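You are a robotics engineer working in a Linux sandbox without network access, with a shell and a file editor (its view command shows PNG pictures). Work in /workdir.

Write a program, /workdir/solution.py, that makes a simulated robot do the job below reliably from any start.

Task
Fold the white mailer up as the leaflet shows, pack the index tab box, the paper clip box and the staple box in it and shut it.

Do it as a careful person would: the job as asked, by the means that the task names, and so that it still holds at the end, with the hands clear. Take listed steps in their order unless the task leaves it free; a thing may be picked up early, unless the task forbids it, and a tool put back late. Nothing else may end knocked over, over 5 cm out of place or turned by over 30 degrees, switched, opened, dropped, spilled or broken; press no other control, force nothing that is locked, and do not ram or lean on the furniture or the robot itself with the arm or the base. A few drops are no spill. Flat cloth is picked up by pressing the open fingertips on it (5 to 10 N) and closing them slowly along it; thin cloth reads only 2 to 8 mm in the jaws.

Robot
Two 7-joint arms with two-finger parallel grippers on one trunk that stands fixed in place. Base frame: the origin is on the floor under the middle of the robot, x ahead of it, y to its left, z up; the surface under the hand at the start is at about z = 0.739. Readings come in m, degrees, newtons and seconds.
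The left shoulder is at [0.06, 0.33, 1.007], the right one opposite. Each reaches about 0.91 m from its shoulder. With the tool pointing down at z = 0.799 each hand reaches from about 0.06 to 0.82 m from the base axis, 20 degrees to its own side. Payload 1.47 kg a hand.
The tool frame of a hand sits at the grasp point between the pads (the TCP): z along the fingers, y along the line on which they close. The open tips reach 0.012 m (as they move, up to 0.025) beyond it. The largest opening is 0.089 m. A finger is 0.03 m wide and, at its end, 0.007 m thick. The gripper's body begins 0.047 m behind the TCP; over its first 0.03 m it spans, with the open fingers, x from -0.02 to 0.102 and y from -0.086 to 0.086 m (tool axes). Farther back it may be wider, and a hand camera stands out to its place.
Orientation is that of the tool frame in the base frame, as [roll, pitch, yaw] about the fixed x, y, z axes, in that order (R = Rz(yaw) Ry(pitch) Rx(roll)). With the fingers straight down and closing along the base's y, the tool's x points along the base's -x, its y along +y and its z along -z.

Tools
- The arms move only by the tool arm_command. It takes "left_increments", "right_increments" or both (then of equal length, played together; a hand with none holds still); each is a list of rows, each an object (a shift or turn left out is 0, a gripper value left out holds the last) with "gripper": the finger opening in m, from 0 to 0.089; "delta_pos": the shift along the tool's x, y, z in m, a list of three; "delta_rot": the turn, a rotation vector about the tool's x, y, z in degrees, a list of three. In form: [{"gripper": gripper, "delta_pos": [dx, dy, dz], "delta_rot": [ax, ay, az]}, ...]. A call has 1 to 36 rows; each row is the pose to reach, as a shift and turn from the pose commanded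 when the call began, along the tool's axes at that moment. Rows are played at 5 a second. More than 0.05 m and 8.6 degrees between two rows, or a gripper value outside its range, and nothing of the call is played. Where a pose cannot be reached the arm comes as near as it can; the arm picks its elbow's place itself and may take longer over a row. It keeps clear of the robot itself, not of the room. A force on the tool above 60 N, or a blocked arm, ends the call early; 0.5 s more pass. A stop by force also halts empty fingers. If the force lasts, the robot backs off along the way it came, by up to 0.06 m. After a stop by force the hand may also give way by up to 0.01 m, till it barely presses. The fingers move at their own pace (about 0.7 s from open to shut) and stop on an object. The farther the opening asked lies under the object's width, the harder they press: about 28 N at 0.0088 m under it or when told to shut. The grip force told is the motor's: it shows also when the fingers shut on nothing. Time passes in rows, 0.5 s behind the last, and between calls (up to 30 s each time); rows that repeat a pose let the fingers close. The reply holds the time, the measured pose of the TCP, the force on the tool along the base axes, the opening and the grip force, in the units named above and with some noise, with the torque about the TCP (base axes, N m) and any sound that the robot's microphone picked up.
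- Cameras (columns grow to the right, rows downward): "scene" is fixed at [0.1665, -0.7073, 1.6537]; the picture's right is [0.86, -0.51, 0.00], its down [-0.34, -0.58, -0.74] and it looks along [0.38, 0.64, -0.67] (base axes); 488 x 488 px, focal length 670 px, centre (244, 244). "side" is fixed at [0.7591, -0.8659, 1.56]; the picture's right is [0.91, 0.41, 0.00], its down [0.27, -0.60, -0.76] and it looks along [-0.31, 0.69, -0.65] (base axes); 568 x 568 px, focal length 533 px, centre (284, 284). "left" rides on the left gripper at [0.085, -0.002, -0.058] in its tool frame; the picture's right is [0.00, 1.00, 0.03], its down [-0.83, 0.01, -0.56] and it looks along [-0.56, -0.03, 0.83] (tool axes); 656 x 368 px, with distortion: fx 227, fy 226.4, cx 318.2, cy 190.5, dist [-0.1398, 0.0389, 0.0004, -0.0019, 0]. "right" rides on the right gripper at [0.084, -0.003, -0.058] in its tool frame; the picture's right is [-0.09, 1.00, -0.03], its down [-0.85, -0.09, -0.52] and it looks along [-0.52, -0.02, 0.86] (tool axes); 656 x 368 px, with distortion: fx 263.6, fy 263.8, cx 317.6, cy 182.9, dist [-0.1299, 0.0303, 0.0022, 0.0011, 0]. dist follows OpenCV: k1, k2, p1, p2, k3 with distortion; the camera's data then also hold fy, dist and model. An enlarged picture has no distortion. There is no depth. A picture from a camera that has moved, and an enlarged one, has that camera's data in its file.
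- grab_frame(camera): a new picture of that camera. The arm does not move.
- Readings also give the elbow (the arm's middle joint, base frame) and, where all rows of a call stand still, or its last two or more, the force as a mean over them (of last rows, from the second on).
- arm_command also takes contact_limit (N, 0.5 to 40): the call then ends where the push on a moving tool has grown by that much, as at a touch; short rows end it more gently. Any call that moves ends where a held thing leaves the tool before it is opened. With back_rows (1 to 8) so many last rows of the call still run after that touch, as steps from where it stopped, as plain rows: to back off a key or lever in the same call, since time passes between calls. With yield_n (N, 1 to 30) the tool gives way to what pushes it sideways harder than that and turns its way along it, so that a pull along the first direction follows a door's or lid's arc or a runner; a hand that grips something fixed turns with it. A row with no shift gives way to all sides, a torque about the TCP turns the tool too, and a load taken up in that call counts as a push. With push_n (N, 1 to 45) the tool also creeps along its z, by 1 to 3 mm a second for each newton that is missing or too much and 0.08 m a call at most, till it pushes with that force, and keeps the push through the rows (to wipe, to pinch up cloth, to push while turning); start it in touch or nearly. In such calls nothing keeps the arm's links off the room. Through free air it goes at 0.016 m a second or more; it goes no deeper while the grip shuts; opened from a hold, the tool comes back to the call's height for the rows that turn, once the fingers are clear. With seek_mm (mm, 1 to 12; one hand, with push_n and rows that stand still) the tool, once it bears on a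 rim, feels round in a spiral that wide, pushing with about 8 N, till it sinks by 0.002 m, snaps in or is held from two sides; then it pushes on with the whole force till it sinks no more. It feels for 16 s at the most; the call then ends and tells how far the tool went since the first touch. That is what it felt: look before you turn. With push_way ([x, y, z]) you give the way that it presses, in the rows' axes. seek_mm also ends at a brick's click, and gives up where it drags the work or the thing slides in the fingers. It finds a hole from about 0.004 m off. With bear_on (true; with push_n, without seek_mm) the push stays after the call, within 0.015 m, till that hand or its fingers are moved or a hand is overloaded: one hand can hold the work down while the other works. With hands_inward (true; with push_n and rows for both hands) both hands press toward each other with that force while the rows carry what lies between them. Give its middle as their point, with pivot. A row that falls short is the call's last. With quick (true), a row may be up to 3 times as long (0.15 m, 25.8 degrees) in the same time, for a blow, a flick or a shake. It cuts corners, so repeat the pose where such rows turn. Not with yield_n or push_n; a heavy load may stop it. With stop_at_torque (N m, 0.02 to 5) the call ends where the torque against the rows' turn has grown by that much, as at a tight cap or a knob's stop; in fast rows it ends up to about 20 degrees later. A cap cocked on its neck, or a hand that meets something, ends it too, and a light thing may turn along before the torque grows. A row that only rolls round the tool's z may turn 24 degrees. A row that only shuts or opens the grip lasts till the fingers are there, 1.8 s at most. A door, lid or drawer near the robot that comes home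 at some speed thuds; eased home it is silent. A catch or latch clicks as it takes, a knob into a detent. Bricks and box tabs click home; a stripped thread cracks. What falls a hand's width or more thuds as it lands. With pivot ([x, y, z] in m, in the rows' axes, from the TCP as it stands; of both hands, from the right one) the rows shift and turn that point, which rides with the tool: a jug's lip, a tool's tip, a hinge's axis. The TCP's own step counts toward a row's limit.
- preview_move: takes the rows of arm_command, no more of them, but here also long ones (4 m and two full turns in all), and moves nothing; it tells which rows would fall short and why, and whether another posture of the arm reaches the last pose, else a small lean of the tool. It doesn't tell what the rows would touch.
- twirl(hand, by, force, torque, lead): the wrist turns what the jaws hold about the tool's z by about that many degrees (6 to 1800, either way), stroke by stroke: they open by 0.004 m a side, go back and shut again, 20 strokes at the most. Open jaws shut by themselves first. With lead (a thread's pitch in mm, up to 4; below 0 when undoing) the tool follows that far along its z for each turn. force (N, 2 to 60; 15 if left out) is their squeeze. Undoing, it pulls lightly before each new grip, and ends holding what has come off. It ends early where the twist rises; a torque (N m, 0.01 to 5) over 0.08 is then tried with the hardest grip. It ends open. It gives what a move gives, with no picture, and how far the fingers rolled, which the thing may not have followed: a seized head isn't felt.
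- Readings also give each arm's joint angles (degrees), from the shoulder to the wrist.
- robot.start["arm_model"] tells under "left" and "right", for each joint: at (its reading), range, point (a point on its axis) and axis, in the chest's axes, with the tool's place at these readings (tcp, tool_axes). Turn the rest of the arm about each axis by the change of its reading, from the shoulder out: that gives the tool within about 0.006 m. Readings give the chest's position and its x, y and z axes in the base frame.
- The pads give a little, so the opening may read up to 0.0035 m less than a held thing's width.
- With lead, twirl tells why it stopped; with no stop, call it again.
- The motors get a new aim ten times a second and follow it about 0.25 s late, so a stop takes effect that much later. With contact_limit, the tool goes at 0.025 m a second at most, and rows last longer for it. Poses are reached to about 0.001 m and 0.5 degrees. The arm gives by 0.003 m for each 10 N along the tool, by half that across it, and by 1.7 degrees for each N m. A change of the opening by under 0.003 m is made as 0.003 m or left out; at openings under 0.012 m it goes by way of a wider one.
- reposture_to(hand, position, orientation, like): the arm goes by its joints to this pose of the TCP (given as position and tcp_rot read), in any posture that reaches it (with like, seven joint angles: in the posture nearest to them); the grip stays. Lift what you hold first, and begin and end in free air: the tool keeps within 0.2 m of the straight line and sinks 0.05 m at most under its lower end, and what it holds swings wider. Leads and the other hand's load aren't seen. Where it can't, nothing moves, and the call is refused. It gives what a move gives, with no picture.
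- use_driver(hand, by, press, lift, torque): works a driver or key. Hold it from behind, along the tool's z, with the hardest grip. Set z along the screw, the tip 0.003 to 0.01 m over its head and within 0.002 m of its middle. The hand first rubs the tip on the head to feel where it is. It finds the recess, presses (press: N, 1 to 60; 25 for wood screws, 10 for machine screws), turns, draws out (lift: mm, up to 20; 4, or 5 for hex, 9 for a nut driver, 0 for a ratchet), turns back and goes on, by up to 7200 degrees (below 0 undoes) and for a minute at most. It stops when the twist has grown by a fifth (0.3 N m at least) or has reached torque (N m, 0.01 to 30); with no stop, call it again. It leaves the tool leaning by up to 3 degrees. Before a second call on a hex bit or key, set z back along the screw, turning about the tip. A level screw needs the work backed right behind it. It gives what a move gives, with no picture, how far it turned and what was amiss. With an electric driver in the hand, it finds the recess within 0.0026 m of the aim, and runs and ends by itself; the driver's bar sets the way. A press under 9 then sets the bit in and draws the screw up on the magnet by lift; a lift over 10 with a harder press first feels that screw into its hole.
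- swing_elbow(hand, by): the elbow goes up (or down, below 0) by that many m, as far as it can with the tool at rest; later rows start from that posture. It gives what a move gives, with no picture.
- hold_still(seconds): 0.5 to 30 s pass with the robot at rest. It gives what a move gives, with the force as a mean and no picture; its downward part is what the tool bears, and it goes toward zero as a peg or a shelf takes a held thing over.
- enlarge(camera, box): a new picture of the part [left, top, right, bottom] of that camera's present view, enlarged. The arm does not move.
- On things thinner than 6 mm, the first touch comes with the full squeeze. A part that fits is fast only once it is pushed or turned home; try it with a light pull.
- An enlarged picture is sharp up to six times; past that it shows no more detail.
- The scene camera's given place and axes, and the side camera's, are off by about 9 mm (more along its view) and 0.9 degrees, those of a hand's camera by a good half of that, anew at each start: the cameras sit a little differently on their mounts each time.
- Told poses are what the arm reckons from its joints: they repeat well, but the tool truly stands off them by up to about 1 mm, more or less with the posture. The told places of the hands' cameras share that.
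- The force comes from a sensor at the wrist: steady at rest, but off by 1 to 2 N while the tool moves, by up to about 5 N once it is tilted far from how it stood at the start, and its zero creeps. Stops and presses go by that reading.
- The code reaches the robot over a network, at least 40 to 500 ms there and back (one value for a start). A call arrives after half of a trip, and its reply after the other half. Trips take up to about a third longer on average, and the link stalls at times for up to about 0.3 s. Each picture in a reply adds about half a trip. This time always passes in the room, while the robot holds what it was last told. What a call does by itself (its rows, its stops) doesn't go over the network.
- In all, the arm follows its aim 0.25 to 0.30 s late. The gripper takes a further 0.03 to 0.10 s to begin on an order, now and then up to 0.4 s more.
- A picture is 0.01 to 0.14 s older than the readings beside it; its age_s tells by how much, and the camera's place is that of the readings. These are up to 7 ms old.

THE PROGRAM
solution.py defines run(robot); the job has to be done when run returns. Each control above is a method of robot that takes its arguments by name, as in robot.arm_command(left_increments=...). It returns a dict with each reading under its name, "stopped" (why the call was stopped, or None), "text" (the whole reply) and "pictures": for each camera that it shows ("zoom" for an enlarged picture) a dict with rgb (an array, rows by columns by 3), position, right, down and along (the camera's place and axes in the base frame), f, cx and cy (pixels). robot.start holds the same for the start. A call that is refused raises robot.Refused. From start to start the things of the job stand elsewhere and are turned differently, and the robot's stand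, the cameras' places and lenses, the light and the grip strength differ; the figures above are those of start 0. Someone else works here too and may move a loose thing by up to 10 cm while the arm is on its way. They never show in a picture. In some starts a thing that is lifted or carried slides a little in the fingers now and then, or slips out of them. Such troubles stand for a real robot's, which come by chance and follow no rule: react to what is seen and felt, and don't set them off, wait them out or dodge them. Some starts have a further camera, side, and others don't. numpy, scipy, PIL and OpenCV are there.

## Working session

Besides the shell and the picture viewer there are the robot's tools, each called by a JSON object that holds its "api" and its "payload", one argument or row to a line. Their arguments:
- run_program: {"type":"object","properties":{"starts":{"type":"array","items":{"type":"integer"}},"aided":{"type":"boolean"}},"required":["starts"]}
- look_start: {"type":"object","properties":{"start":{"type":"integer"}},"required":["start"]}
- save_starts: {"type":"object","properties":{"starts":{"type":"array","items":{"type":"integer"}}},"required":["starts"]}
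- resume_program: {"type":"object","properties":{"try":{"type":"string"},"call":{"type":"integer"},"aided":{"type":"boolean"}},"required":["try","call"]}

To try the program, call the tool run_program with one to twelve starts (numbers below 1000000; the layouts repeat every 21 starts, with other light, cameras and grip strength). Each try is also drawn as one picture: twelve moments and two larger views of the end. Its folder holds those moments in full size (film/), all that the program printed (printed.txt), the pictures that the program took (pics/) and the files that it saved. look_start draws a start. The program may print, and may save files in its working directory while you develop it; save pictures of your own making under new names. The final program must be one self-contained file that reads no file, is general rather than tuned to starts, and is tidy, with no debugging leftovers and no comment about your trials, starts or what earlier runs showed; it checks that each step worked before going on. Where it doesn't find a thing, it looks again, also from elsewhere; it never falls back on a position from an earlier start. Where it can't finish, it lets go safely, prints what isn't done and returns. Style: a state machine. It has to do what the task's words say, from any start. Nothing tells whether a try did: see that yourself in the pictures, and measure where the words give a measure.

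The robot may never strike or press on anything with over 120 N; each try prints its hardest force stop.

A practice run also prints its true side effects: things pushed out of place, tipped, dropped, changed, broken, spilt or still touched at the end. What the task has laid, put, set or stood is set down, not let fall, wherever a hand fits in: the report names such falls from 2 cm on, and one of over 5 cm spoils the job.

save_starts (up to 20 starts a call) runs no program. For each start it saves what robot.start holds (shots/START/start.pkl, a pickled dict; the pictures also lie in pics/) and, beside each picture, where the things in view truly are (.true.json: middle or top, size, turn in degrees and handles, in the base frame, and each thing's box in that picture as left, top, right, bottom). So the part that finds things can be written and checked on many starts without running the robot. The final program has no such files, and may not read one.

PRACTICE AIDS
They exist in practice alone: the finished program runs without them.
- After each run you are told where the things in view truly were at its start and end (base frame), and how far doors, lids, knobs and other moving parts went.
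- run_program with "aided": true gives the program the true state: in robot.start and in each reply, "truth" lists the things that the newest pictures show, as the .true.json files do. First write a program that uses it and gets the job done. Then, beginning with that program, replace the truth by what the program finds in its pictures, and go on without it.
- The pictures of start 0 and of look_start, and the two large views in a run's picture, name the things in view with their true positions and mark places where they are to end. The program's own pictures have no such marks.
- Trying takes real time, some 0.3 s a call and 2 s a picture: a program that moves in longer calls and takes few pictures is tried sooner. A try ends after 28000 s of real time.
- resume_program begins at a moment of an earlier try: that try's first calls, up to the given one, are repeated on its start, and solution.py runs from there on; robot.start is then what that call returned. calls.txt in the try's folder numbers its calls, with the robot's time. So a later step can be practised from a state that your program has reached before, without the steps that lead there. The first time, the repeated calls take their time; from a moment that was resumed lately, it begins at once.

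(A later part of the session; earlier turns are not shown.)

```bash
cd /workdir && cat src/f_fold.py
```

```text
# ---------------------------------------------------------------- bringing the blank into place

PIVOT = np.array([0, 0.04, 0])          # the middle of the smallest circle round the blank
WORK_YAW = 90


def pad_pose(mailer, point, R, outwards, g, side=1):
    """The pose that sets the lower edge of the outer finger's pad at a point."""
    return mailer.pose(point, R, g, Y * g / 2 * np.sign(R[:, 1] @ outwards), side)


def way_to_work_place(scene):
    """The blank at each step of sliding to the work place and then turning there.

    The work place is as near as it can be with the lid's right wing still on the desk."""
    mailer = scene.mailer
    for goal in np.linspace((0.49, -0.01), (0.52, -0.04), 5):
        if scene.plan.read(scene.margin, goal + (-0.185, -0.104)) > 0.01:
            break
    start, turn = mailer.to_base(PIVOT)[:2], wrap(WORK_YAW - mailer['yaw'])
    steps = [(place, 0) for place in np.linspace(start, goal, int(norm(goal - start) / 0.015) + 2)]
    steps += [(goal, angle) for angle in np.linspace(0, turn, int(abs(turn) / 5) + 2)]
    way = []
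    for place, angle in steps:
        x, y = place - (rot(UP, mailer['yaw'] + angle) @ PIVOT)[:2]
        way.append(mailer.altered(dict(x=x, y=y, yaw=mailer['yaw'] + angle)))
    return way


def feel_desk(hands, poses, doubt=0.0014):
    """Lower open fingers till they touch the desk. Returns how far under these poses each went."""
    hands.play({side: [pose._replace(p=pose.p + UP * (doubt + z)) for z in (0.007, 0.002)] for side, pose in poses.items()})
    free = {side: hands[side].force[2] for side in poses}
    depths, feeling = {}, list(poses)
    for depth in np.arange(-doubt, doubt + 0.004, 0.0007):
        depths.update(dict.fromkeys(feeling, depth))
        hands.play({side: [poses[side]._replace(p=poses[side].p - UP * depth)] for side in feeling})
        feeling = [side for side in feeling if hands[side].force[2] - free[side] < 1.2]
        if not feeling:
            return depths
    raise Failure('the fingers did not meet the desk')


def place_blank(scene, hands):
    """Cage the blank between two finger pads in opposite inside corners, and steer it."""
    mailer = scene.mailer

    def cage(blank, side, corner, flips, gap=0, z=0):
        corner = side * np.r_[corner, 0]
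        R = hand_axes(flips[side > 0] - 45 * corner[0] * corner[1], 6, bearing(corner))
        return pad_pose(blank, corner * (0.153 + gap, 0.067 + gap, 0) + UP * z, R, corner, 0.06)

    def workable(*grip):
        return list(takewhile(lambda blank: all(hands[side].reaches(cage(blank, side, *grip)) for side in SIDES)
                              and (blank.axes @ np.r_[grip[0] * np.array([0.153, 0.067]), 0])[1] > 0.05,
                              way_to_work_place(scene)))

    for _ in range(8):
        goal = way_to_work_place(scene)[-1]
        if norm(goal.origin - mailer.origin) < 0.012 and abs(goal['yaw'] - mailer['yaw']) < 4:
            return
        grip = max(product(product(SIDES, SIDES), product((0, 180), repeat=2)), key=lambda grip: (
            len(workable(*grip)),
            -sum(np.dot(hands[side].strain(cage(mailer, side, *grip)), (500, 1)) ** 2 for side in SIDES)))
        scene.turn_hands({side: cage(mailer, side, *grip) for side in SIDES})
        scene.approach(lambda: {side: [cage(mailer, side, *grip, 0.008, z) for z in (0.12, 0.04)] for side in SIDES})
        way = workable(*grip)
        if not way:
            continue
        depths = feel_desk(hands, {side: cage(mailer, side, *grip, 0.008) for side in SIDES}, 0.004)
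        hands.play({side: [cage(blank, side, *grip, 0, 0.0007 - depths[side]) for blank in way] for side in SIDES})
        mailer.state.update(way[-1].state)
        hands.fly({side: [cage(mailer, side, *grip, 0.004), cage(mailer, side, *grip, 0.008, 0.12)] for side in SIDES})
        scene.locate()
    raise Failure('the blank did not come to the work place')


def calibrate(scene, hands):
    """Learn each arm's own error from a touch of the desk, and its camera's from close views of the blank."""
    mailer = scene.mailer

    def by_blank(side, z):
        return pad_pose(mailer, [0.23, -0.1, z], hand_axes(-90, 4, 0), X, 0.06, side)

    scene.turn_hands({side: by_blank(side, 0) for side in SIDES})
    scene.approach(lambda: {side: [by_blank(side, 0.03)] for side in SIDES})
    feel_desk(hands, {side: by_blank(side, 0) for side in SIDES}, 0.004)
    rises = {side: by_blank(side, 0).p[2] - hands[side].pose.p[2] for side in SIDES}
    hands.fly({side: [by_blank(side, 0.03)] for side in SIDES})
    views = []
    for point, axes in (((0.12, -0.02, 0.03), (-90,)), ((0.12, 0.06, 0.05), (0,)), ((0.21, 0.04, 0.1), (-150,)),
                        ((0.16, 0.03, 0.22), (-60, 15, 0)), ((0.21, -0.07, 0.12), (-90, 45, 0))):
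        hands.fly({side: [mailer.pose(point, hand_axes(*axes), side=side)] for side in SIDES})
        views += hands.look(*SIDES)
    before = {side: hands[side].errors[6:].copy() for side in SIDES}
    for side in SIDES:
        hands[side].errors[8] += rises[side]
    fit(mailer, views, dict(x=0.005, y=0.005, yaw=2), (10, 6, 3, 1.5, 1.5), [hands[side].errors for side in SIDES])
    for side, arm in hands.arms.items():
        arm.aim = arm.shifted(arm.errors[6:] - before[side])
    if agreement(mailer, views) < scene.SURE:
        raise Failure('the views of the blank do not agree')


# ---------------------------------------------------------------- folding the tray

def fingertip(mailer, point, normal, R, side=1):
    """Shut fingers that just touch a face at a point."""
    return mailer.pose(point, R, 0, np.r_[-FINGER * np.clip((normal @ R)[:2] * 8, -1, 1), 0], side)


def hold_pose(mailer, side, spot, R, z=0):
    """Shut fingers on the flat board."""
    return mailer.pose([*spot, BOARD + FINGER @ abs(R[2, :2]) + z + 0.08 * sin(mailer['base'])], R, side=side)


def hold_down(scene, hands, side, spot, R):
    scene.mailer.state['base'] = 0
    hands.go(side, *(hold_pose(scene.mailer, side, spot, R, z) for z in (0.008, 0.002, -0.001)), step=0.012)
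    hands.bear_down(side, 38)


def hold_side_panel(scene, hands, side):
    """Let one hand pin the blank down by its flat side panel, and bring the other one to wait."""
    mailer, spot, R = scene.mailer, (0.146, 0), hand_axes(-90, 45, 0)
    if hands[side].bearing_on:
        return
    scene.approach(lambda: {side: [scene.ready(side), hold_pose(mailer, side, spot, R, 0.02)]})
    hold_down(scene, hands, side, spot, R)
    if hands[-side].bearing_on:
        hands.lift_off(-side)
    hands.fly({-side: [scene.ready(-side)]})


class FreeEdge:
    """A panel's edge that lies on the desk, some length outwards from a point of its hinge."""

    def __init__(self, mailer, hinge, outwards, length, camera, g=0.06, lean=4.2):
        self.mailer, self.hinge, self.outwards, self.length, self.g = mailer, np.r_[hinge, 0.], outwards, length, g
        self.R = hand_axes(camera, lean, camera + 90 * np.sign(sin(bearing(outwards) - camera)))

    def pad(self, out, z, angle=0):
        """The pad's lower edge keeps in line with the edge of the panel, which stands at an angle."""
        axis = np.cross(self.R[:, 0], rot(np.cross(self.outwards, UP), angle) @ self.R[:, 0])
        R = from_rotvec(np.degrees(axis)) @ self.R
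        return pad_pose(self.mailer, self.hinge + self.outwards * out + UP * z, R, self.outwards, self.g)

    def hover(self, z):
        return self.pad(self.length + 0.007, z)

    def pry(self, hands, side, push, top, slant=0):
        """Press the pad on the edge, towards the hinge, and lift the panel by friction.

        slant: how far the edge's normal points along x."""
        arm = hands[side]

        def radial(angle):
            return self.outwards * cos(angle) + UP * sin(angle)

        def pressing(angle, force):
            lift = radial(angle + 90) * min(0.2, angle * 0.017) / self.length
            radius = self.length - 0.001 * min(angle / 30, 1) ** 2 - 0.00017 * force
            pose = self.pad(radius * cos(angle), radius * sin(angle), angle)
            return pose._replace(p=pose.p + arm.give(self.mailer.axes @ (lift - (radial(angle) + X * slant) * force)))

        free = arm.force
        self.hinge[2] -= feel_desk(hands, {side: self.hover(0)})[side] + 0.0002
        hands.go(side, pressing(0, 0), pressing(0, push / 2))
        for angles, force in ((0,), push + 1), ((0,), push + 1), ((1, 2), push), ((5, 9, 14), push), ((19, 24), push):
            hands.go(side, *(pressing(angle, force) for angle in angles))
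            felt = (arm.force - free) @ self.mailer.axes @ radial(angles[-1])
            self.length -= np.clip((force - felt) * 0.0006, -0.002, 0.002)
        hands.go(side, *(pressing(angle, push * (1.35 - angle / 80)) for angle in np.linspace(30, top, 4)))
        z = self.length * sin(top * 0.45)
        hands.go(side, pressing(top * 0.85, push * 0.4), pressing(top * 0.65, push / 4), pressing(top / 2, 0),
                 self.pad(self.length + 0.01, z), self.pad(self.length + 0.01, z + 0.03))
        arm.settle()


def pry_wall(scene, hands, edge, *how):
    """Pry a long wall up while the other hand pins the base down."""
    spot, R = (0, 0.03), hand_axes(-90, 35, 0)
    if not hands[1].bearing_on:
        scene.turn_hands({1: scene.ready(1), -1: edge.hover(0)})
        scene.approach(lambda: {1: [hold_pose(scene.mailer, 1, spot, R, 0.02)], -1: [edge.hover(0.08)]})
        hold_down(scene, hands, 1, spot, R)
    scene.approach(lambda: {-1: [edge.hover(0.08), edge.hover(0.025)]})
    edge.pry(hands, -1, *how)
    hands.fly({-1: [edge.hover(0.1)]})


def lift_front(scene, hands):
    """Raise the front wall's edge far enough for a finger to get behind it."""
    pry_wall(scene, hands, FreeEdge(scene.mailer, (-0.04, -0.054), -Y, 0.065, 180), 11.5, 52)
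    scene.check({'front': (14, 8, 60)})


def lift_back(scene, hands):
    """The same for the back wall, which is lifted with the lid by a wing's edge."""
    def lifted():
        return scene.mailer['back'] + 0.58 * scene.mailer['lid'] > 7

    if lifted():
        return
    pry_wall(scene, hands, FreeEdge(scene.mailer, (-0.104, 0.054), Y, 0.155, 196, 0.08, 3), 7.5, 54, -0.36)
    scene.mailer.state.update(back=12, lid=6)
    hold_side_panel(scene, hands, -1)
    scene.locate(('back', 'lid'))
    if not lifted():
        raise Failure('it has slipped off the finger')


def sweep_wall(scene, hands, way, length, keys):
    """Fold a long wall well past upright with shut fingers, for it springs back.

    Each key holds the wall's angle, the finger's x, its depth under the edge and its two leans."""
    arm, out, wall = hands[-1], way * Y, 'back' if way > 0 else 'front'

    def finger(angle, x, depth, lean, sideways, press=0):
        R = rot(X, -way * lean) @ hand_axes(180, sideways, 0)
        radial, normal = out * cos(angle) + UP * sin(angle), out * sin(angle) - UP * cos(angle)
        edge = np.array([x, way * 0.054, BOARD / 2]) + radial * length + normal * BOARD / 2
        upwards = out * sin(lean) + UP * cos(lean) if angle < 90 - lean else radial
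        return scene.mailer.pose(edge - upwards * depth + (out * cos(lean) - UP * sin(lean)) * (FINGER[1] - press), R)

    keys = [key for key in keys if key[0] > scene.mailer[wall] - 7]
    angle, x, depth, lean, sideways = keys[0][:5]
    above = finger(angle, x, depth, lean, sideways, -0.015)
    above = above._replace(p=above.p + UP * 0.06)
    hands.fly({-1: [above._replace(g=arm.aim.g), above, finger(angle, x, depth - 0.003, lean, sideways, -0.012)]})
    hands.go(-1, *(finger(*key) for key in keys), step=0.04)
    push_way = unit(arm.give(scene.mailer.axes @ (-UP - 0.4 * out))) @ arm.aim.R
    hands.go(-1, *[arm.aim] * 7, push_n=22, push_way=push_way.tolist())
    arm.aim = arm.shifted(-arm.give(arm.force))
    back = [(150, *keys[-1][1:5])] + [key[:5] for key in keys[-2::-1] if key[0] > 72] + [(68, *keys[0][1:5])]
    hands.go(-1, *(finger(*key) for key in back))
    hands.fly({-1: [arm.shifted(UP * (0.1 if way > 0 else 0.045))]})
    scene.mailer.state.update({(wall + ' ear', side): -6 for side in SIDES})


def fold_back(scene, hands):
    hold_side_panel(scene, hands, 1)
    keys = [(angle, 0.112, min(angle / 700, 0.018), 25, 10) for angle in (9, 17, 26, 35, 45, 55, 65, 77, 89, 101)]
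    keys += [(112, 0.105, 0.025, 25, 5), (122, 0.075, 0.04, 22, 0), (129, 0.045, 0.07, 17, 0),
             (135, 0.02, 0.103, 10, 0), (146, 0.02, 0.106, 5, 0)]
    sweep_wall(scene, hands, 1, 0.157, keys)
    hands.fly({-1: [scene.mailer.pose(point, hand_axes(180)) for point in ([0.05, -0.05, 0.26], [-0.03, -0.135, 0.12])]})
    scene.check({'back': (78, 62, 100), 'lid': (8, -10, 30)})
    scene.mailer.locked.add('base')


def fold_front(scene, hands):
    hold_side_panel(scene, hands, 1)
    sweep_wall(scene, hands, -1, 0.065, [(angle, 0.03, min(0.008 + angle / 15000, 0.012), 7, -20, 0.001)
                                        for angle in range(14, 147, 12)])
    hands.fly({-1: [scene.mailer.pose([-0.19, -0.1, 0.13], hand_axes(-110)), scene.ready(-1)]})
    scene.check({'front': (78, 62, 100)})


def fold_ears(scene, hands, side):
    """Fold both ears of a side flat against their walls, from where they spring back to square."""
    mailer, R = scene.mailer, hand_axes(-90, 45, 0)
    hold_side_panel(scene, hands, -side)
    for wall, way, tilts in ('front', -1, (10, 0, 0, 0)), ('back', 1, (-10, 0, 2, 24)):
        upright = max(mailer[wall], 76)
        up, inwards = way * Y * cos(upright) + UP * sin(upright), UP * cos(upright) - way * Y * sin(upright)

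        def finger(angle, gap=0):
            tilted = rot(X, np.interp(angle, (0, 50, 115, 170), tilts)) @ R
            behind = X * sin(angle) - inwards * cos(angle)
            point = ((0.0905, way * 0.054, 0) + up * 0.008 + (X * cos(angle) + inwards * sin(angle)) * 0.037
                     + behind * (FINGER @ abs(behind @ tilted)[:2] + BOARD / 2 + gap))
            point[2] = 0.011 + 0.05 * cos(upright) * max(0, sin(angle))
            return mailer.pose(point, tilted, side=side)

        start = mailer[wall + ' ear', side] - 4
        if start > 76:
            continue
        way_in = [[0.17, way * 0.02, 0.03]] + [[0.17, way * 0.09, 0.03], [0.145, way * 0.095, 0.02]] * int(start < 20)
        scene.approach(lambda: {side: [mailer.pose(point, R, side=side) for point in way_in]})
        hands.go(side, finger(start, 0.01), *map(finger, np.linspace(start, 176, 13)), finger(176))
        hands.go(side, *map(finger, (161, 135)),
                 *(mailer.pose(point, R, side=side) for point in ([0.075, 0, 0.05], [0.09, 0, 0.072], [0.13, 0, 0.065])))
    hands.fly({side: [scene.ready(side)]})
    scene.check({'front': (68, 46, 90), 'back': (67, 46, 90),
                 ('front ear', side): (89, 78, 115), ('back ear', side): (89, 78, 115)})


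def lift_side(scene, hands, side):
    """Pry a side's edge off the desk."""
    if sum(scene.mailer[panel, side] for panel in ('outer', 'rim', 'inner')) > 14:
        return
    edge = FreeEdge(scene.mailer, (side * 0.162, -0.025), side * X, 0.07, -90)
    scene.approach(lambda: {side: [edge.hover(0.08), edge.hover(0.02)]})
    edge.pry(hands, side, 8, 55)
    scene.check({('inner', side): (19, 11, 70)})


class EarGrip:
    """The right hand's jaws, level on the slanting tops of its ears. Closing, they draw the long walls up."""

    def __init__(self, scene, hands):
        self.scene, self.hands, self.force = scene, hands, 27
        hands.lift_off(-1)
        scene.approach(lambda: {-1: [scene.mailer.pose([0.17, 0, 0.07], hand_axes(-90, 45, 0), side=-1),
                                     self.pose(self.walls(), 0, (0.05, 0, 0.03)), self.pose(self.walls(), 0, UP * 0.012)]})
        self.drawn = self.walls()
        hands.go(-1, *(self.pose(self.drawn, force) for force in np.linspace(-2, self.force, 4)))

    def walls(self):
        return np.array([self.scene.mailer['front'], self.scene.mailer['back']])

    def pose(self, walls, force, shift=0):
        a, b = np.c_[[0.092] * 2, (0.054 + 0.054 * cos(walls) - 0.039 * sin(walls)) * (-1, 1),
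                     BOARD / 2 + 0.054 * sin(walls) + 0.039 * cos(walls)] + shift
        R = rot(X, bearing((b - a)[1:])) @ hand_axes(180, 86, 0)
        pose = self.scene.mailer.pose((a + b) / 2, R, min(norm(b - a) - 2 * FINGER[1], WIDEST), (-FINGER[0], 0, -0.016), -1)
        return pose._replace(p=pose.p + self.hands[-1].give(-UP * force))

    def draw(self, goal, leeway):
        """Draw till both walls are seen to stand at this angle."""
        for _ in range(4):
            lack = goal - self.walls()
            if abs(lack).max() < leeway:
                return
            steps = np.linspace(self.drawn, np.minimum(self.drawn + lack, 99), max(int(abs(lack.sum()) / 5), 1) + 1)
            self.hands.go(-1, *(self.pose(walls, self.force) for walls in steps[1:]))
            self.drawn = steps[-1]
            self.scene.check(dict.fromkeys(('front', 'back'), (goal, 46, 100)))


def at_side(mailer, side, x, z, lean, g):
    """The pose that puts the inner fingertip at a place by a side, with the wrist leaning outwards."""
    return pad_pose(mailer, [x, -0.014, z], rot(Y, lean) @ hand_axes(-90, 7, -90), -X, g, side)


def round_hinge(mailer, side, z, angle, radius, lean=40, g=0):
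    """The fingertip at a place about the side's lower or upper hinge, which is at height z."""
    return at_side(mailer, side, 0.093 + radius * cos(angle), z + radius * sin(angle), lean, g)


def roll_pose(mailer, side, angle, lean, radius=0.05):
    """One finger keeps the outer wall upright while the other holds the inner wall at an angle."""
    top = np.array([0.093, 0.067])
    rim = 90 + np.interp(angle, (180, 225), (55, 80))
    normal, closing = np.array([sin(angle), -cos(angle)]), np.array([-cos(lean), sin(lean)])
    x, z = inner = (top + 0.0065 * np.array([cos(rim), sin(rim)]) + radius * np.array([cos(angle), sin(angle)])
                    + normal * (BOARD / 2 + 0.005 * max(0, -normal @ closing)))
    g = max((inner - top) @ closing + BOARD / 2, (top[0] - x + BOARD / 2) / cos(lean))
    return at_side(mailer, side, x, z, lean, g)


def astride(mailer, side, x, z, g):
    """The jaws across a side wall."""
    return mailer.pose([x, -0.012, z], hand_axes(-90, 7, -90), g, side=side)


def raise_side(scene, hands, side):
    """Take a side up on shut fingers. They keep near its edge, so that only the lowest crease yields."""
    mailer = scene.mailer
    at = partial(round_hinge, mailer, side, 0)
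    hands.fly({side: [at(30, 0.17, g=hands[side].aim.g), at(19, 0.187), at(10, 0.18)]})
    hands.go(side, at(3, 0.157), at(2.8, 0.147), at(3, 0.136), at(8.5, 0.1305), at(19, 0.127), at(29, 0.125),
             *(at(angle, 0.122) for angle in range(40, 101, 12)), at(89, 0.091), step=0.014)
    mailer.state.update({('rim', side): 5, ('inner', side): 22})
    scene.check({('outer', side): (88, 65, 115)})


def sprung(mailer, side):
    """Whether a side has been rolled and has come open again."""
    return mailer['rim', side] + mailer['inner', side] > 55


def fold_rim(scene, hands, side):
    """Fold the first of the two creases on top, which takes a push close to it, and open the jaws over it.

    Returns whether the outer finger has come down behind the wall."""
    mailer = scene.mailer
    low, at = partial(round_hinge, mailer, side, 0), partial(round_hinge, mailer, side, 0.067)
    if sprung(mailer, side):
        outer = np.clip(mailer['outer', side] - 15, 20, 60)
        hands.fly({side: [low(70, 0.15, g=hands[side].aim.g), low(outer, 0.12), low(outer, 0.12)]})
        hands.go(side, *(low(angle, 0.065) for angle in np.linspace(outer, 84, 6)), at(100, 0.007), at(152, 0.014))
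    else:
        hands.go(side, at(100, 0.017), at(116, 0.018), at(132, 0.018), at(148, 0.019))
    hands.go(side, at(164, 0.02), at(180, 0.021, 32), at(200, 0.024, 20))
    hands.go(side, at(193, 0.032, 0), *(at(185, 0.039, -22, g) for g in np.linspace(0, 0.076, 7)), at(185, 0.039, 12, 0.076))
    return hands[side].squeeze < 4


def roll_side(scene, hands, side):
    """Roll the inner wall over the ears and pinch it upright. Returns whether its tabs have caught."""
    mailer, arm = scene.mailer, hands[side]
    wall, thickness = partial(astride, mailer, side), 0.024
    hands.go(side, *(roll_pose(mailer, side, *key) for key in ((198, 12), (210, 8), (225, 4), (240, 0), (252, 0))))
    if arm.pose.p[2] > arm.aim.p[2] + 0.007:
        raise Failure('the inner wall is jammed')
    hands.go(side, wall(0.08, 0.025, 0.034), wall(0.08, 0.009, 0.034))
    for _ in range(6):
        hands.go(side, *[wall(0.0945 - max(thickness - 0.014, 0.0095) / 2, 0.009, 0)] * 2)
        thickness = min(arm.pose.g, 0.03)
        hands.go(side, wall(0.0945 - thickness / 2, 0.009, thickness + 0.004))
        if thickness < 0.0105:
            break
    hands.go(side, wall(0.088, 0.013, 0.032), wall(0.082, 0.016, 0.05), wall(0.082, 0.016, 0.05), wall(0.082, 0.083, 0.05))
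    angles = {('outer', side): 90, ('rim', side): 80, ('inner', side): 100}
    mailer.state.update(angles)
    scene.locate(angles)
    return sum(mailer[name] for name in angles) > 250


def lock_side(scene, hands, side, steady=lambda: None):
    """Roll a side and press its tabs into their slots."""
    mailer, arm = scene.mailer, hands[side]
    wall = partial(astride, mailer, side, 0.088)
    for _ in range(3):
        hands.heard = ''
        steady()
        if fold_rim(scene, hands, side) and roll_side(scene, hands, side) or 'click' in hands.heard:
            hands.go(side, *[wall(0.083, 0)] * 3, wall(0.072, 0))
            hands.go(side, arm.shifted(arm.give(-UP * 42)), step=0.003)
            hands.go(side, wall(0.071, 0), wall(0.086, 0))
        if 'click' in hands.heard:
            angles = {'front': 89, 'back': 89, ('front ear', side): 90, ('back ear', side): 90,
                      ('outer', side): 90, ('rim', side): 94, ('inner', side): 86}
            mailer.state.update(angles)
            return mailer.locked.update(angles)
        hands.fly({side: [wall(0.14, arm.aim.g)]})
        scene.check({('outer', side): (52, 10, 100), ('rim', side): (46, -30, 130), ('inner', side): (56, 10, 130)})
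    raise Failure('the tabs did not click home')


def on_wall(mailer, side, gap, out=0):
    return fingertip(mailer, [0.092 + out, -0.015, 0.0685 + gap], UP, hand_axes(-90, 50, 0), side)


def hold_wall(scene, hands, side, force):
    """Pin the tray down by the top of a finished side wall."""
    arm = hands[side]
    hands.go(side, on_wall(scene.mailer, side, 0.002), step=0.008)
    hands.go(side, arm.shifted(arm.give(-UP * force) - UP * 0.002), step=0.005)


def spread_ears(scene, hands, side):
    """Open the jaws between a side's ears, so that they stand inside the line of the outer wall."""
    def between(x, z, g):
        return scene.mailer.pose([x, 0, z], hand_axes(180, 70, 0), g, side=side)

    hands.fly({side: [between(0.125, 0.06, 0.01), between(0.115, 0.028, 0.01)]})
    hands.go(side, *(between(x, 0.028, g) for x, g in (
        (0.09, 0.01), (0.075, 0.02), (0.06, 0.04), (0.058, 0.06), (0.058, 0.08), (0.058, WIDEST), (0.058, WIDEST),
        (0.058, 0.04), (0.075, 0.02), (0.115, 0.02))), between(0.15, 0.07, 0.02))


def fold_first_side(scene, hands):
    """The rim comes down only if both long walls stand within two degrees or so of their final angle."""
    hold_side_panel(scene, hands, -1)
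    lift_side(scene, hands, 1)
    grip = EarGrip(scene, hands)
    grip.draw(80, 5)
    if not sprung(scene.mailer, 1):
        raise_side(scene, hands, 1)
    lock_side(scene, hands, 1, partial(grip.draw, 88.3, 1.3))
    hands.lift_off(-1)
    hands.fly({-1: [hands[-1].shifted(scene.mailer.axes @ X * -0.06)]})


def fold_second_side(scene, hands):
    scene.approach(lambda: {1: [on_wall(scene.mailer, 1, 0.015)]})
    hold_wall(scene, hands, 1, 36)
    if not sprung(scene.mailer, -1):
        if scene.mailer['outer', -1] < 10:
            spread_ears(scene, hands, -1)
        lift_side(scene, hands, -1)
        raise_side(scene, hands, -1)
    lock_side(scene, hands, -1)
    hands.lift_off(1)


def check_pinch(hands, *sides):
    if not all(hands[side].pinches() for side in sides):
        raise Failure('the jaws have missed the board')


def place_tray(scene, hands):
    """Draw the tray nearer by a side wall, to where both hands reach round the lid."""
    mailer = scene.mailer
    wall = partial(astride, mailer, 1, 0.09)
    scene.approach(lambda: {1: [wall(0.09, 0.035)], -1: [scene.ready(-1)]})
    hands.go(1, wall(0.04, 0.035), wall(0.04, 0.035), wall(0.04, 0), wall(0.04, 0))
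    check_pinch(hands, 1)
    mailer.state.update(x=0.45, y=0, yaw=WORK_YAW)
    hands.go(1, wall(0.042, 0), wall(0.04, 0), wall(0.04, 0.035), wall(0.09, 0.035))
    hands.fly({1: [scene.ready(1)]})
    scene.locate()
```

```bash
cd /workdir && cat src/a_base.py src/e_scene.py src/i_run.py
```

```text
"""Fold the white mailer up, pack the three small boxes in it and shut it.

Lengths are in metres, angles in degrees, forces in newtons. The mailer frame has its origin on
the desk under the middle of the base panel, y towards the lid and z up. The work is done with
the lid towards the robot, so that the left hand serves side +1 (+x) and the right hand side -1.
"""
import re
from collections import Counter, namedtuple
from contextlib import suppress
from copy import copy
from functools import partial
from itertools import product, takewhile

import cv2
import numpy as np
from scipy.ndimage import binary_fill_holes
from scipy.spatial import ConvexHull
from scipy.spatial.transform import Rotation

X, Y, UP = np.eye(3)
SIDES = (1, -1)
Pose = namedtuple('Pose', 'p R g')      # place and axes of the TCP, finger opening


class Failure(Exception):
    """A step did not work."""


# ---------------------------------------------------------------- geometry

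def sin(a):
    return np.sin(np.radians(a))


def cos(a):
    return np.cos(np.radians(a))


def bearing(v):
    return np.degrees(np.arctan2(v[1], v[0]))


def wrap(a):
    return (a + 180) % 360 - 180


def norm(v):
    return np.linalg.norm(v, axis=-1)


def unit(v):
    return np.asarray(v, float) / norm(v)[..., None]


def rot(axis, a):
    x, y, z = axis
    K = np.array([[0, -z, y], [z, 0, -x], [-y, x, 0]])
    return np.eye(3) + sin(a) * K + (1 - cos(a)) * K @ K


def from_rotvec(v):
    return Rotation.from_rotvec(v, degrees=True).as_matrix()


def to_rotvec(R):
    return Rotation.from_matrix(R).as_rotvec(degrees=True)


def hand_axes(camera, lean=0, towards=0):
    """Fingers down, camera at one bearing, the wrist leaning towards another."""
    return rot([-sin(towards), cos(towards), 0], lean) @ rot(UP, camera) @ np.diag([1., -1, -1])


def mirror(side, R):
    """Tool axes that are given for side +1, for either side."""
    return R if side > 0 else np.diag([-1., 1, 1]) @ R @ np.diag([1., -1, 1])


# ---------------------------------------------------------------- the robot

FINGER = np.array([0.0155, 0.0055])     # half width and thickness of a fingertip
WIDEST = 0.089


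def tip_length(g):
    """How far the fingertips stand beyond the TCP at this opening."""
    return np.sqrt(0.055 ** 2 - (g / 2 - 0.009) ** 2) - 0.03


def hand_blocks(g):
    """Low and high corners of boxes, in the tool frame, that cover a hand."""
    tip, half = tip_length(g), g / 2
    blocks = [((-0.024, -0.05, -0.08), (0.024, 0.05, -0.045)), ((-0.056, -0.052, -0.3), (0.042, 0.052, -0.077))]
    for side in SIDES:
        for x, y0, y1, z0, z1 in ((0.018, half - 0.002, half + 0.014, tip - 0.04, tip + 0.002),
                                  (0.018, half - 0.008, half + 0.026, tip - 0.062, tip - 0.036),
                                  (0.018, 0, 0.054 + 0.38 * g, -0.08, tip - 0.056)):
            y0, y1 = sorted((side * y0, side * y1))
            blocks.append(((-x, y0, z0), (x, y1, z1)))
    return np.array(blocks)


class Arm:
    """An arm's model, its latest readings and the pose that it was last told."""
    STIFFNESS = np.array([1800, 1500, 900, 900, 1000, 900, 800.])

    def __init__(self, name, start):
        self.name = name
        self.model = start['arm_model'][name]
        self.chest = np.array(start['chest position'])
        self.shoulder = self.chest + self.model['point'][0]
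        self.errors = np.zeros(9)       # the camera's shift and turn on its mount, and the arm's shift
        self.bearing_on = False
        self.read(start)
        self.aim = self.pose._replace(g=min(max(self.pose.g, 0), WIDEST))
        self.trust = 1

    def read(self, reply):
        R = Rotation.from_euler('xyz', reply[self.name + '_tcp_rot'], degrees=True).as_matrix()
        self.pose = Pose(reply[self.name + '_position'] + self.errors[6:], R, reply[self.name + '_opening'])
        self.force = np.array(reply[self.name + '_ft_force'])
        self.squeeze = reply[self.name + '_grasp_force']
        self.joints = reply[self.name + '_joint angles']

    def forget_aim(self):
        self.aim = self.pose._replace(g=self.aim.g)
        self.trust = 0

    def settle(self):
        """In free air the measured pose scatters about the commanded one."""
        self.trust = 1 if norm(self.pose.p - self.aim.p) > 0.003 else min(self.trust + 1, 4)
        turn = from_rotvec(to_rotvec(self.pose.R @ self.aim.R.T) / self.trust)
        self.aim = Pose(self.aim.p + (self.pose.p - self.aim.p) / self.trust, turn @ self.aim.R, self.aim.g)

    def pinches(self):
        return self.aim.g == 0 and self.pose.g > 0.001

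    def tip(self):
        return self.pose.p + self.pose.R[:, 2] * tip_length(self.pose.g)

    def shifted(self, by, g=None):
        return Pose(self.aim.p + by, self.aim.R, self.aim.g if g is None else g)

    def forward(self, joints):
        """The tool's place, its axes and the Jacobian."""
        R, t, points, axes = np.eye(3), self.chest, [], []
        for point, axis, at, q in zip(self.model['point'], unit(self.model['axis']), self.model['at'], joints):
            points.append(R @ point + t)
            axes.append(R @ axis)
            turn = rot(axis, q - at)
            R, t = R @ turn, t + R @ (point - turn @ point)
        p = R @ self.model['tcp'] + t
        return p, R @ np.transpose(self.model['tool_axes']), np.c_[np.cross(axes, p - points), axes].T

    def posture(self, pose):
        """Joint angles for a pose, with the elbow straight up."""
        way = bearing(pose.p - 0.25 * pose.R[:, 2] - self.shoulder)
        q = np.array([way * self.model['axis'][0][2], 15, 0, 110, 0, 60, 0])
        for _ in range(80):
            p, R, J = self.forward(q)
            J[:, 2] = 0
            miss = np.r_[pose.p - p, np.radians(to_rotvec(pose.R @ R.T))]
            step = np.degrees(J.T @ np.linalg.solve(J @ J.T + 1e-4 * np.eye(6), miss))
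            q += step / max(1, abs(step).max() / 17)
        return wrap(q)

    def strain(self, pose):
        """Distance from shoulder to wrist, and the wrist's roll, that a pose calls for."""
        x, y, z = (pose.p - 0.247 * pose.R[:, 2] - self.shoulder) @ pose.R
        return np.hypot(np.hypot(x, y) - 0.076, z), abs(bearing((x, y)))

    def reaches(self, pose):
        stretch, roll = self.strain(pose)
        return 0.13 < stretch < 0.642 and roll < 150

    def drawn_in(self, pose):
        """The pose, moved towards the shoulder at its height till it is well within reach."""
        while self.strain(pose)[0] > 0.61:
            pose = pose._replace(p=pose.p + 0.01 * unit((self.shoulder - pose.p) * (1, 1, 0)))
        return pose

    def give(self, force):
        """The shift of the aim that makes the tool press with this force."""
        J = self.forward(self.joints)[2][:3]
        return (J / self.STIFFNESS) @ J.T @ force + 0.00026 * np.asarray(force)

    def lean_and_roll(self, pose):
        """Tool axes as a lean and a bearing that never winds the camera past the shoulder."""
        axis = np.cross(-UP, pose.R[:, 2])
        lean = axis / max(norm(axis), 1e-9) * bearing((-pose.R[2, 2], norm(axis)))
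        outwards = bearing(pose.p - 0.2 * pose.R[:, 2] - self.shoulder)
        return np.r_[lean[:2], outwards + wrap(bearing(from_rotvec(-lean) @ pose.R[:, 0]) - outwards)]

    def leg(self, a, b, count):
        """So many poses on the way from a to b."""
        u, v = self.lean_and_roll(a), self.lean_and_roll(b)
        poses = []
        for t in np.arange(1, count + 1) / count:
            w = u + (v - u) * t
            poses.append(Pose(a.p + (b.p - a.p) * t, from_rotvec([w[0], w[1], 0]) @ hand_axes(w[2]), b.g))
        return poses

    def rows_for(self, a, b, step):
        count = int(norm(b.p - a.p) / step) + 1
        while True:
            poses = [a] + self.leg(a, b, count)
            turn = max(norm(to_rotvec(p.R.T @ q.R)) for p, q in zip(poses, poses[1:]))
            if turn < 8.3:
                return count
            count = max(count + 1, int(count * turn / 8.3))


class Hands:
    """Moves both arms through poses in the base frame."""

    def __init__(self, robot):
        self.robot = robot
        self.arms = {1: Arm('left', robot.start), -1: Arm('right', robot.start)}
        self.heard = ''

    def __getitem__(self, side):
        return self.arms[side]

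    def take(self, reply):
        for arm in self.arms.values():
            arm.read(reply)
        self.heard += reply['text'].partition('heard')[2].partition('\n')[0]
        return reply

    def play(self, ways, step=0.03, carrying=False, **limits):
        """Go through the poses of each side's way, in time with each other. True after a touch."""
        length = max(len(way) for way in ways.values())
        ways = {self[side]: list(way) + [way[-1]] * (length - len(way)) for side, way in ways.items()}
        while any(ways.values()):
            rows = {arm: [arm.aim] for arm in ways}
            for goals in zip(*ways.values()):
                count = max(arm.rows_for(rows[arm][-1], goal, step) for arm, goal in zip(ways, goals))
                for arm, goal in zip(ways, goals):
                    rows[arm] += arm.leg(rows[arm][-1], goal, count)
            reply = self.command({arm: way[1:37] for arm, way in rows.items()}, limits)
            if carrying and any(arm.squeeze < 0.5 for arm in rows):
                raise Failure('the box has slipped out of the fingers')
            done = 37
            if reply['stopped']:
                if 'left the tool' in reply['text']:
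                    done = int(reply['text'].split('stopped in row ')[1].split()[0].strip(':'))
                elif 'contact_limit' in limits:
                    return True
                else:
                    raise Failure('an arm was stopped: %s' % reply['stopped'])
            ways = {arm: way[done:] for arm, way in rows.items()}
        return False

    def command(self, rows, limits):
        increments = {}
        for arm, poses in rows.items():
            p0, R0, _ = arm.aim
            increments[arm.name + '_increments'] = [
                dict(delta_pos=((p - p0) @ R0).tolist(), delta_rot=to_rotvec(R0.T @ R).tolist(),
                     gripper=float(np.clip(g, 0, WIDEST))) for p, R, g in poses]
        reply = self.take(self.robot.arm_command(**increments, **limits))
        for arm, poses in rows.items():
            arm.aim, arm.bearing_on = poses[-1], 'bear_on' in limits
            if reply['stopped'] or 'push_n' in limits or re.search('now the measured|out of reach', reply['text']):
                arm.forget_aim()
        return reply

    def go(self, side, *poses, **options):
        return self.play({side: poses}, **options)

    def fly(self, ways):
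        """A quick move that ends in free air."""
        self.play(ways, step=0.045)
        if any(norm(self[side].pose.p - self[side].aim.p) > 0.0025 for side in ways):
            self.play({side: [self[side].aim] for side in ways})
        for side in ways:
            self[side].settle()

    def unwind(self, side, pose):
        """Go to a pose high above the desk and take the plain posture there."""
        arm = self[side]
        try:
            self.take(self.robot.reposture_to(
                hand=arm.name, position=(pose.p - arm.errors[6:]).tolist(), like=arm.posture(pose).tolist(),
                orientation=Rotation.from_matrix(pose.R).as_euler('xyz', degrees=True).tolist()))
            arm.forget_aim()
        except self.robot.Refused:
            pass
        self.fly({side: [pose]})

    def bear_down(self, side, force):
        """Press down from where the hand is, and go on pressing."""
        arm = self[side]
        way = unit(arm.give(-UP)) @ arm.aim.R
        self.go(side, *[arm.aim] * 6, push_n=force, push_way=way.tolist(), bear_on=True)

    def lift_off(self, side, height=0.03):
        """Take the load off the hand without dragging, then raise it."""
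        arm = self[side]
        unload = arm.give(arm.force)
        self.go(side, arm.shifted(unload), arm.shifted(unload + UP * height))
        arm.settle()

    def let_go(self):
        """Free both hands and draw them back, last the one that pins the mailer down."""
        for side, arm in sorted(self.arms.items(), key=lambda item: item[1].force[2]):
            unload, g = arm.give(arm.force), min(arm.pose.g + 0.025, WIDEST) if arm.pose.g > 0.002 else 0
            with suppress(Failure, self.robot.Refused):
                self.go(side, *[arm.shifted(unload, g)] * 3, arm.shifted(unload + 0.03 * UP - 0.07 * arm.aim.R[:, 2], g),
                        step=0.012)
                arm.settle()

    def look(self, *sides):
        views = []
        for side in sides:
            name = self[side].name
            picture = self.robot.grab_frame(camera=name)['pictures'][name]
            views.append(View(picture, self[side].errors, [arm.pose for arm in self.arms.values()]))
        return views




class Scene:
    """What is known of the mailer, the boxes and the desk, kept up to date from pictures."""
    VIEWPOINTS = [((0.48, 0.25, 1.08), (0, 25, 180)), ((0.56, 0.2, 1.03), (75, 15, 230)),
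                  ((0.55, 0.3, 1.02), (-70, 45, 130)), ((0.55, 0.17, 1.0), (0, 0, 0)),
                  ((0.62, 0.2, 1.08), (0, 50, 180)), ((0.42, 0.45, 1.05), (30, 30, 200))]
    LIKELY, SURE = 0.54, 0.65           # shares of a thing's edges that the pictures confirm

    def __init__(self, hands):
        self.hands = hands
        self.mailer = self.plan = self.margin = None
        self.boxes, self.carried, self.packed, self.views = {}, set(), [], []

    def look_round(self):
        """Take the hands from one high viewpoint to the next; yields all views so far."""
        self.views = []
        for place, axes in self.VIEWPOINTS:
            poses = {side: Pose(np.multiply(place, (1, side, 1)), hand_axes(*np.multiply(axes, (side, 1, side))), 0)
                     for side in SIDES}
            if self.views:
                self.hands.fly({side: [pose] for side, pose in poses.items()})
            else:
                for side, pose in poses.items():
                    self.hands.unwind(side, pose)
            self.views = self.views + self.hands.look(*SIDES)
            yield self.views

    def survey(self):
        """Find everything. The flat blank also shows how the cameras sit and how high the desk is."""
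        for views in self.look_round():
            if len(views) < 8:
                continue
            mailer = self.mailer = find_blank(views[:2] + views[6:], 0.74)
            fit(mailer, views, dict(x=0.02, y=0.02, z=0.01, yaw=3), (12, 8, 5, 3, 1.5, 1.5),
                [self.hands[side].errors for side in SIDES])
            self.boxes = {name: find_box(SmallBox(name, 0, 0, mailer['z'], 0), views, mailer) for name in BOX_SIZES}
            if min(agreement(mailer, views), *(sureness(box, views, mailer) for box in self.boxes.values())) > self.SURE:
                self.plan = Plan(mailer['z'], 0.005)
                self.margin = desk_margin(self.plan, views, mailer, self.boxes.values())
                return
        raise Failure('the flat mailer and the three boxes were not all found')

    def locate(self, unsure=()):
        """Look how the mailer lies and is folded. Returns how far it is from where it was thought to be."""
        self.views = self.hands.look(*SIDES)
        found = find_mailer(self.mailer, self.views, unsure)
        if agreement(found, self.views) < self.LIKELY:
            raise Failure('the mailer is not seen as it should be')
        moved = norm(found.to_base(X / 10) - self.mailer.to_base(X / 10))
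        self.mailer.state.update(found.state)
        return moved

    def find_again(self):
        """Study the mailer afresh from beside it. If it is not there, seek it from high up first."""
        def study():
            self.turn_hands({side: self.ready(side) for side in SIDES})
            self.hands.fly({side: [self.ready(side)] for side in SIDES})
            self.locate(PANELS)

        try:
            study()
        except Failure:
            self.rise()
            *_, views = self.look_round()
            self.mailer.state.update(find_mailer(self.mailer, views, ()).state)
            study()

    def check(self, folds):
        """Look whether panels stand as they should. folds: name -> (likely, least, greatest) angle."""
        self.mailer.state.update({name: angles[0] for name, angles in folds.items()})
        self.locate(folds)
        for name, (_, least, greatest) in folds.items():
            if not least <= self.mailer[name] <= greatest:
                raise Failure('the panel %s stands at %d degrees' % (name, self.mailer[name]))

    def locate_box(self, name, views):
        """Whether these views show a box for sure; its place is then brought up to date."""
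        box = find_box(self.boxes[name], views, self.mailer)
        if sureness(box, views, self.mailer) > self.SURE:
            self.boxes[name] = box
        return self.boxes[name] is box

    def approach(self, ways):
        """Fly along ways(), and follow the mailer if it has been moved in the meantime."""
        self.hands.fly(ways())
        for _ in range(3):
            if self.locate() < 0.005:
                return
            self.hands.fly({side: way[-1:] for side, way in ways().items()})
        raise Failure('the mailer does not keep still')

    def headroom(self):
        """The height at which a hand passes over everything."""
        return self.mailer['z'] + (0.28 if self.mailer['back'] > 20 else 0.18)

    def rise(self):
        top = self.headroom()
        ways = {side: [arm.drawn_in(arm.shifted(UP * (top - arm.aim.p[2])))]
                for side, arm in self.hands.arms.items() if arm.aim.p[2] < top - 0.01}
        if ways:
            self.hands.fly(ways)

    def turn_hands(self, poses):
        """Turn the hands as in these poses, high up and each out on its own side."""
        def outside(side, pose):
            place = pose.p[0], side * max(side * pose.p[1], 0.26), self.headroom()
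            return self.hands[side].drawn_in(pose._replace(p=np.array(place)))

        self.rise()
        self.hands.fly({side: [outside(side, arm.aim)] for side, arm in self.hands.arms.items()})
        for side, pose in poses.items():
            self.hands.unwind(side, outside(side, pose))

    def ready(self, side):
        """Where a hand waits beside the mailer, clear of all panels and with a good view of them."""
        return self.mailer.pose([0.21, -0.07, 0.12], hand_axes(-90, 45, 0), side=side)


# ---------------------------------------------------------------- the state machine

ATTEMPTS = 4
State = namedtuple('State', 'action then after_failure', defaults=[None])
STATES = {
    'find the things': State(lambda scene, hands: scene.survey(), 'make room'),
    'make room': State(make_room, 'place the blank', 'find the things'),
    'place the blank': State(place_blank, 'calibrate', 'find the things'),
    'calibrate': State(calibrate, 'lift the front wall', 'find the things'),
    'lift the front wall': State(lift_front, 'lift the back wall', 'place the blank'),
    'lift the back wall': State(lift_back, 'fold the back wall'),
    'fold the back wall': State(fold_back, 'fold the front wall', 'lift the back wall'),
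    'fold the front wall': State(fold_front, 'fold the first ears'),
    'fold the first ears': State(partial(fold_ears, side=-1), 'fold the other ears'),
    'fold the other ears': State(partial(fold_ears, side=1), 'lock the first side'),
    'lock the first side': State(fold_first_side, 'lock the other side'),
    'lock the other side': State(fold_second_side, 'place the tray'),
    'place the tray': State(place_tray, 'pack the index tab box'),
    'pack the index tab box': State(partial(pack, name='index tab box'), 'pack the paper clip box'),
    'pack the paper clip box': State(partial(pack, name='paper clip box'), 'pack the staple box'),
    'pack the staple box': State(partial(pack, name='staple box'), 'fold the wings'),
    'fold the wings': State(fold_wings, 'fold the tuck flap'),
    'fold the tuck flap': State(fold_tuck, 'tuck the flap in', 'fold the wings'),
    'tuck the flap in': State(tuck_in, 'press the lid home', 'fold the wings'),
    'press the lid home': State(press_lid, None),
}


def run(robot):
    hands = Hands(robot)
    scene = Scene(hands)
    state, failures, upset = 'find the things', Counter(), False
    while state:
        try:
            if upset and state != 'find the things':
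                scene.find_again()
            STATES[state].action(scene, hands)
            state, upset = STATES[state].then, False
        except (Failure, robot.Refused) as trouble:
            print('Could not %s: %s.' % (state, trouble))
            hands.let_go()
            failures[state] += 1
            if failures[state] == ATTEMPTS:
                print('Not done: %s.' % ', '.join(list(STATES)[list(STATES).index(state):]))
                return
            state, upset = STATES[state].after_failure or state, True
    print('The mailer is folded, packed and shut.')
```

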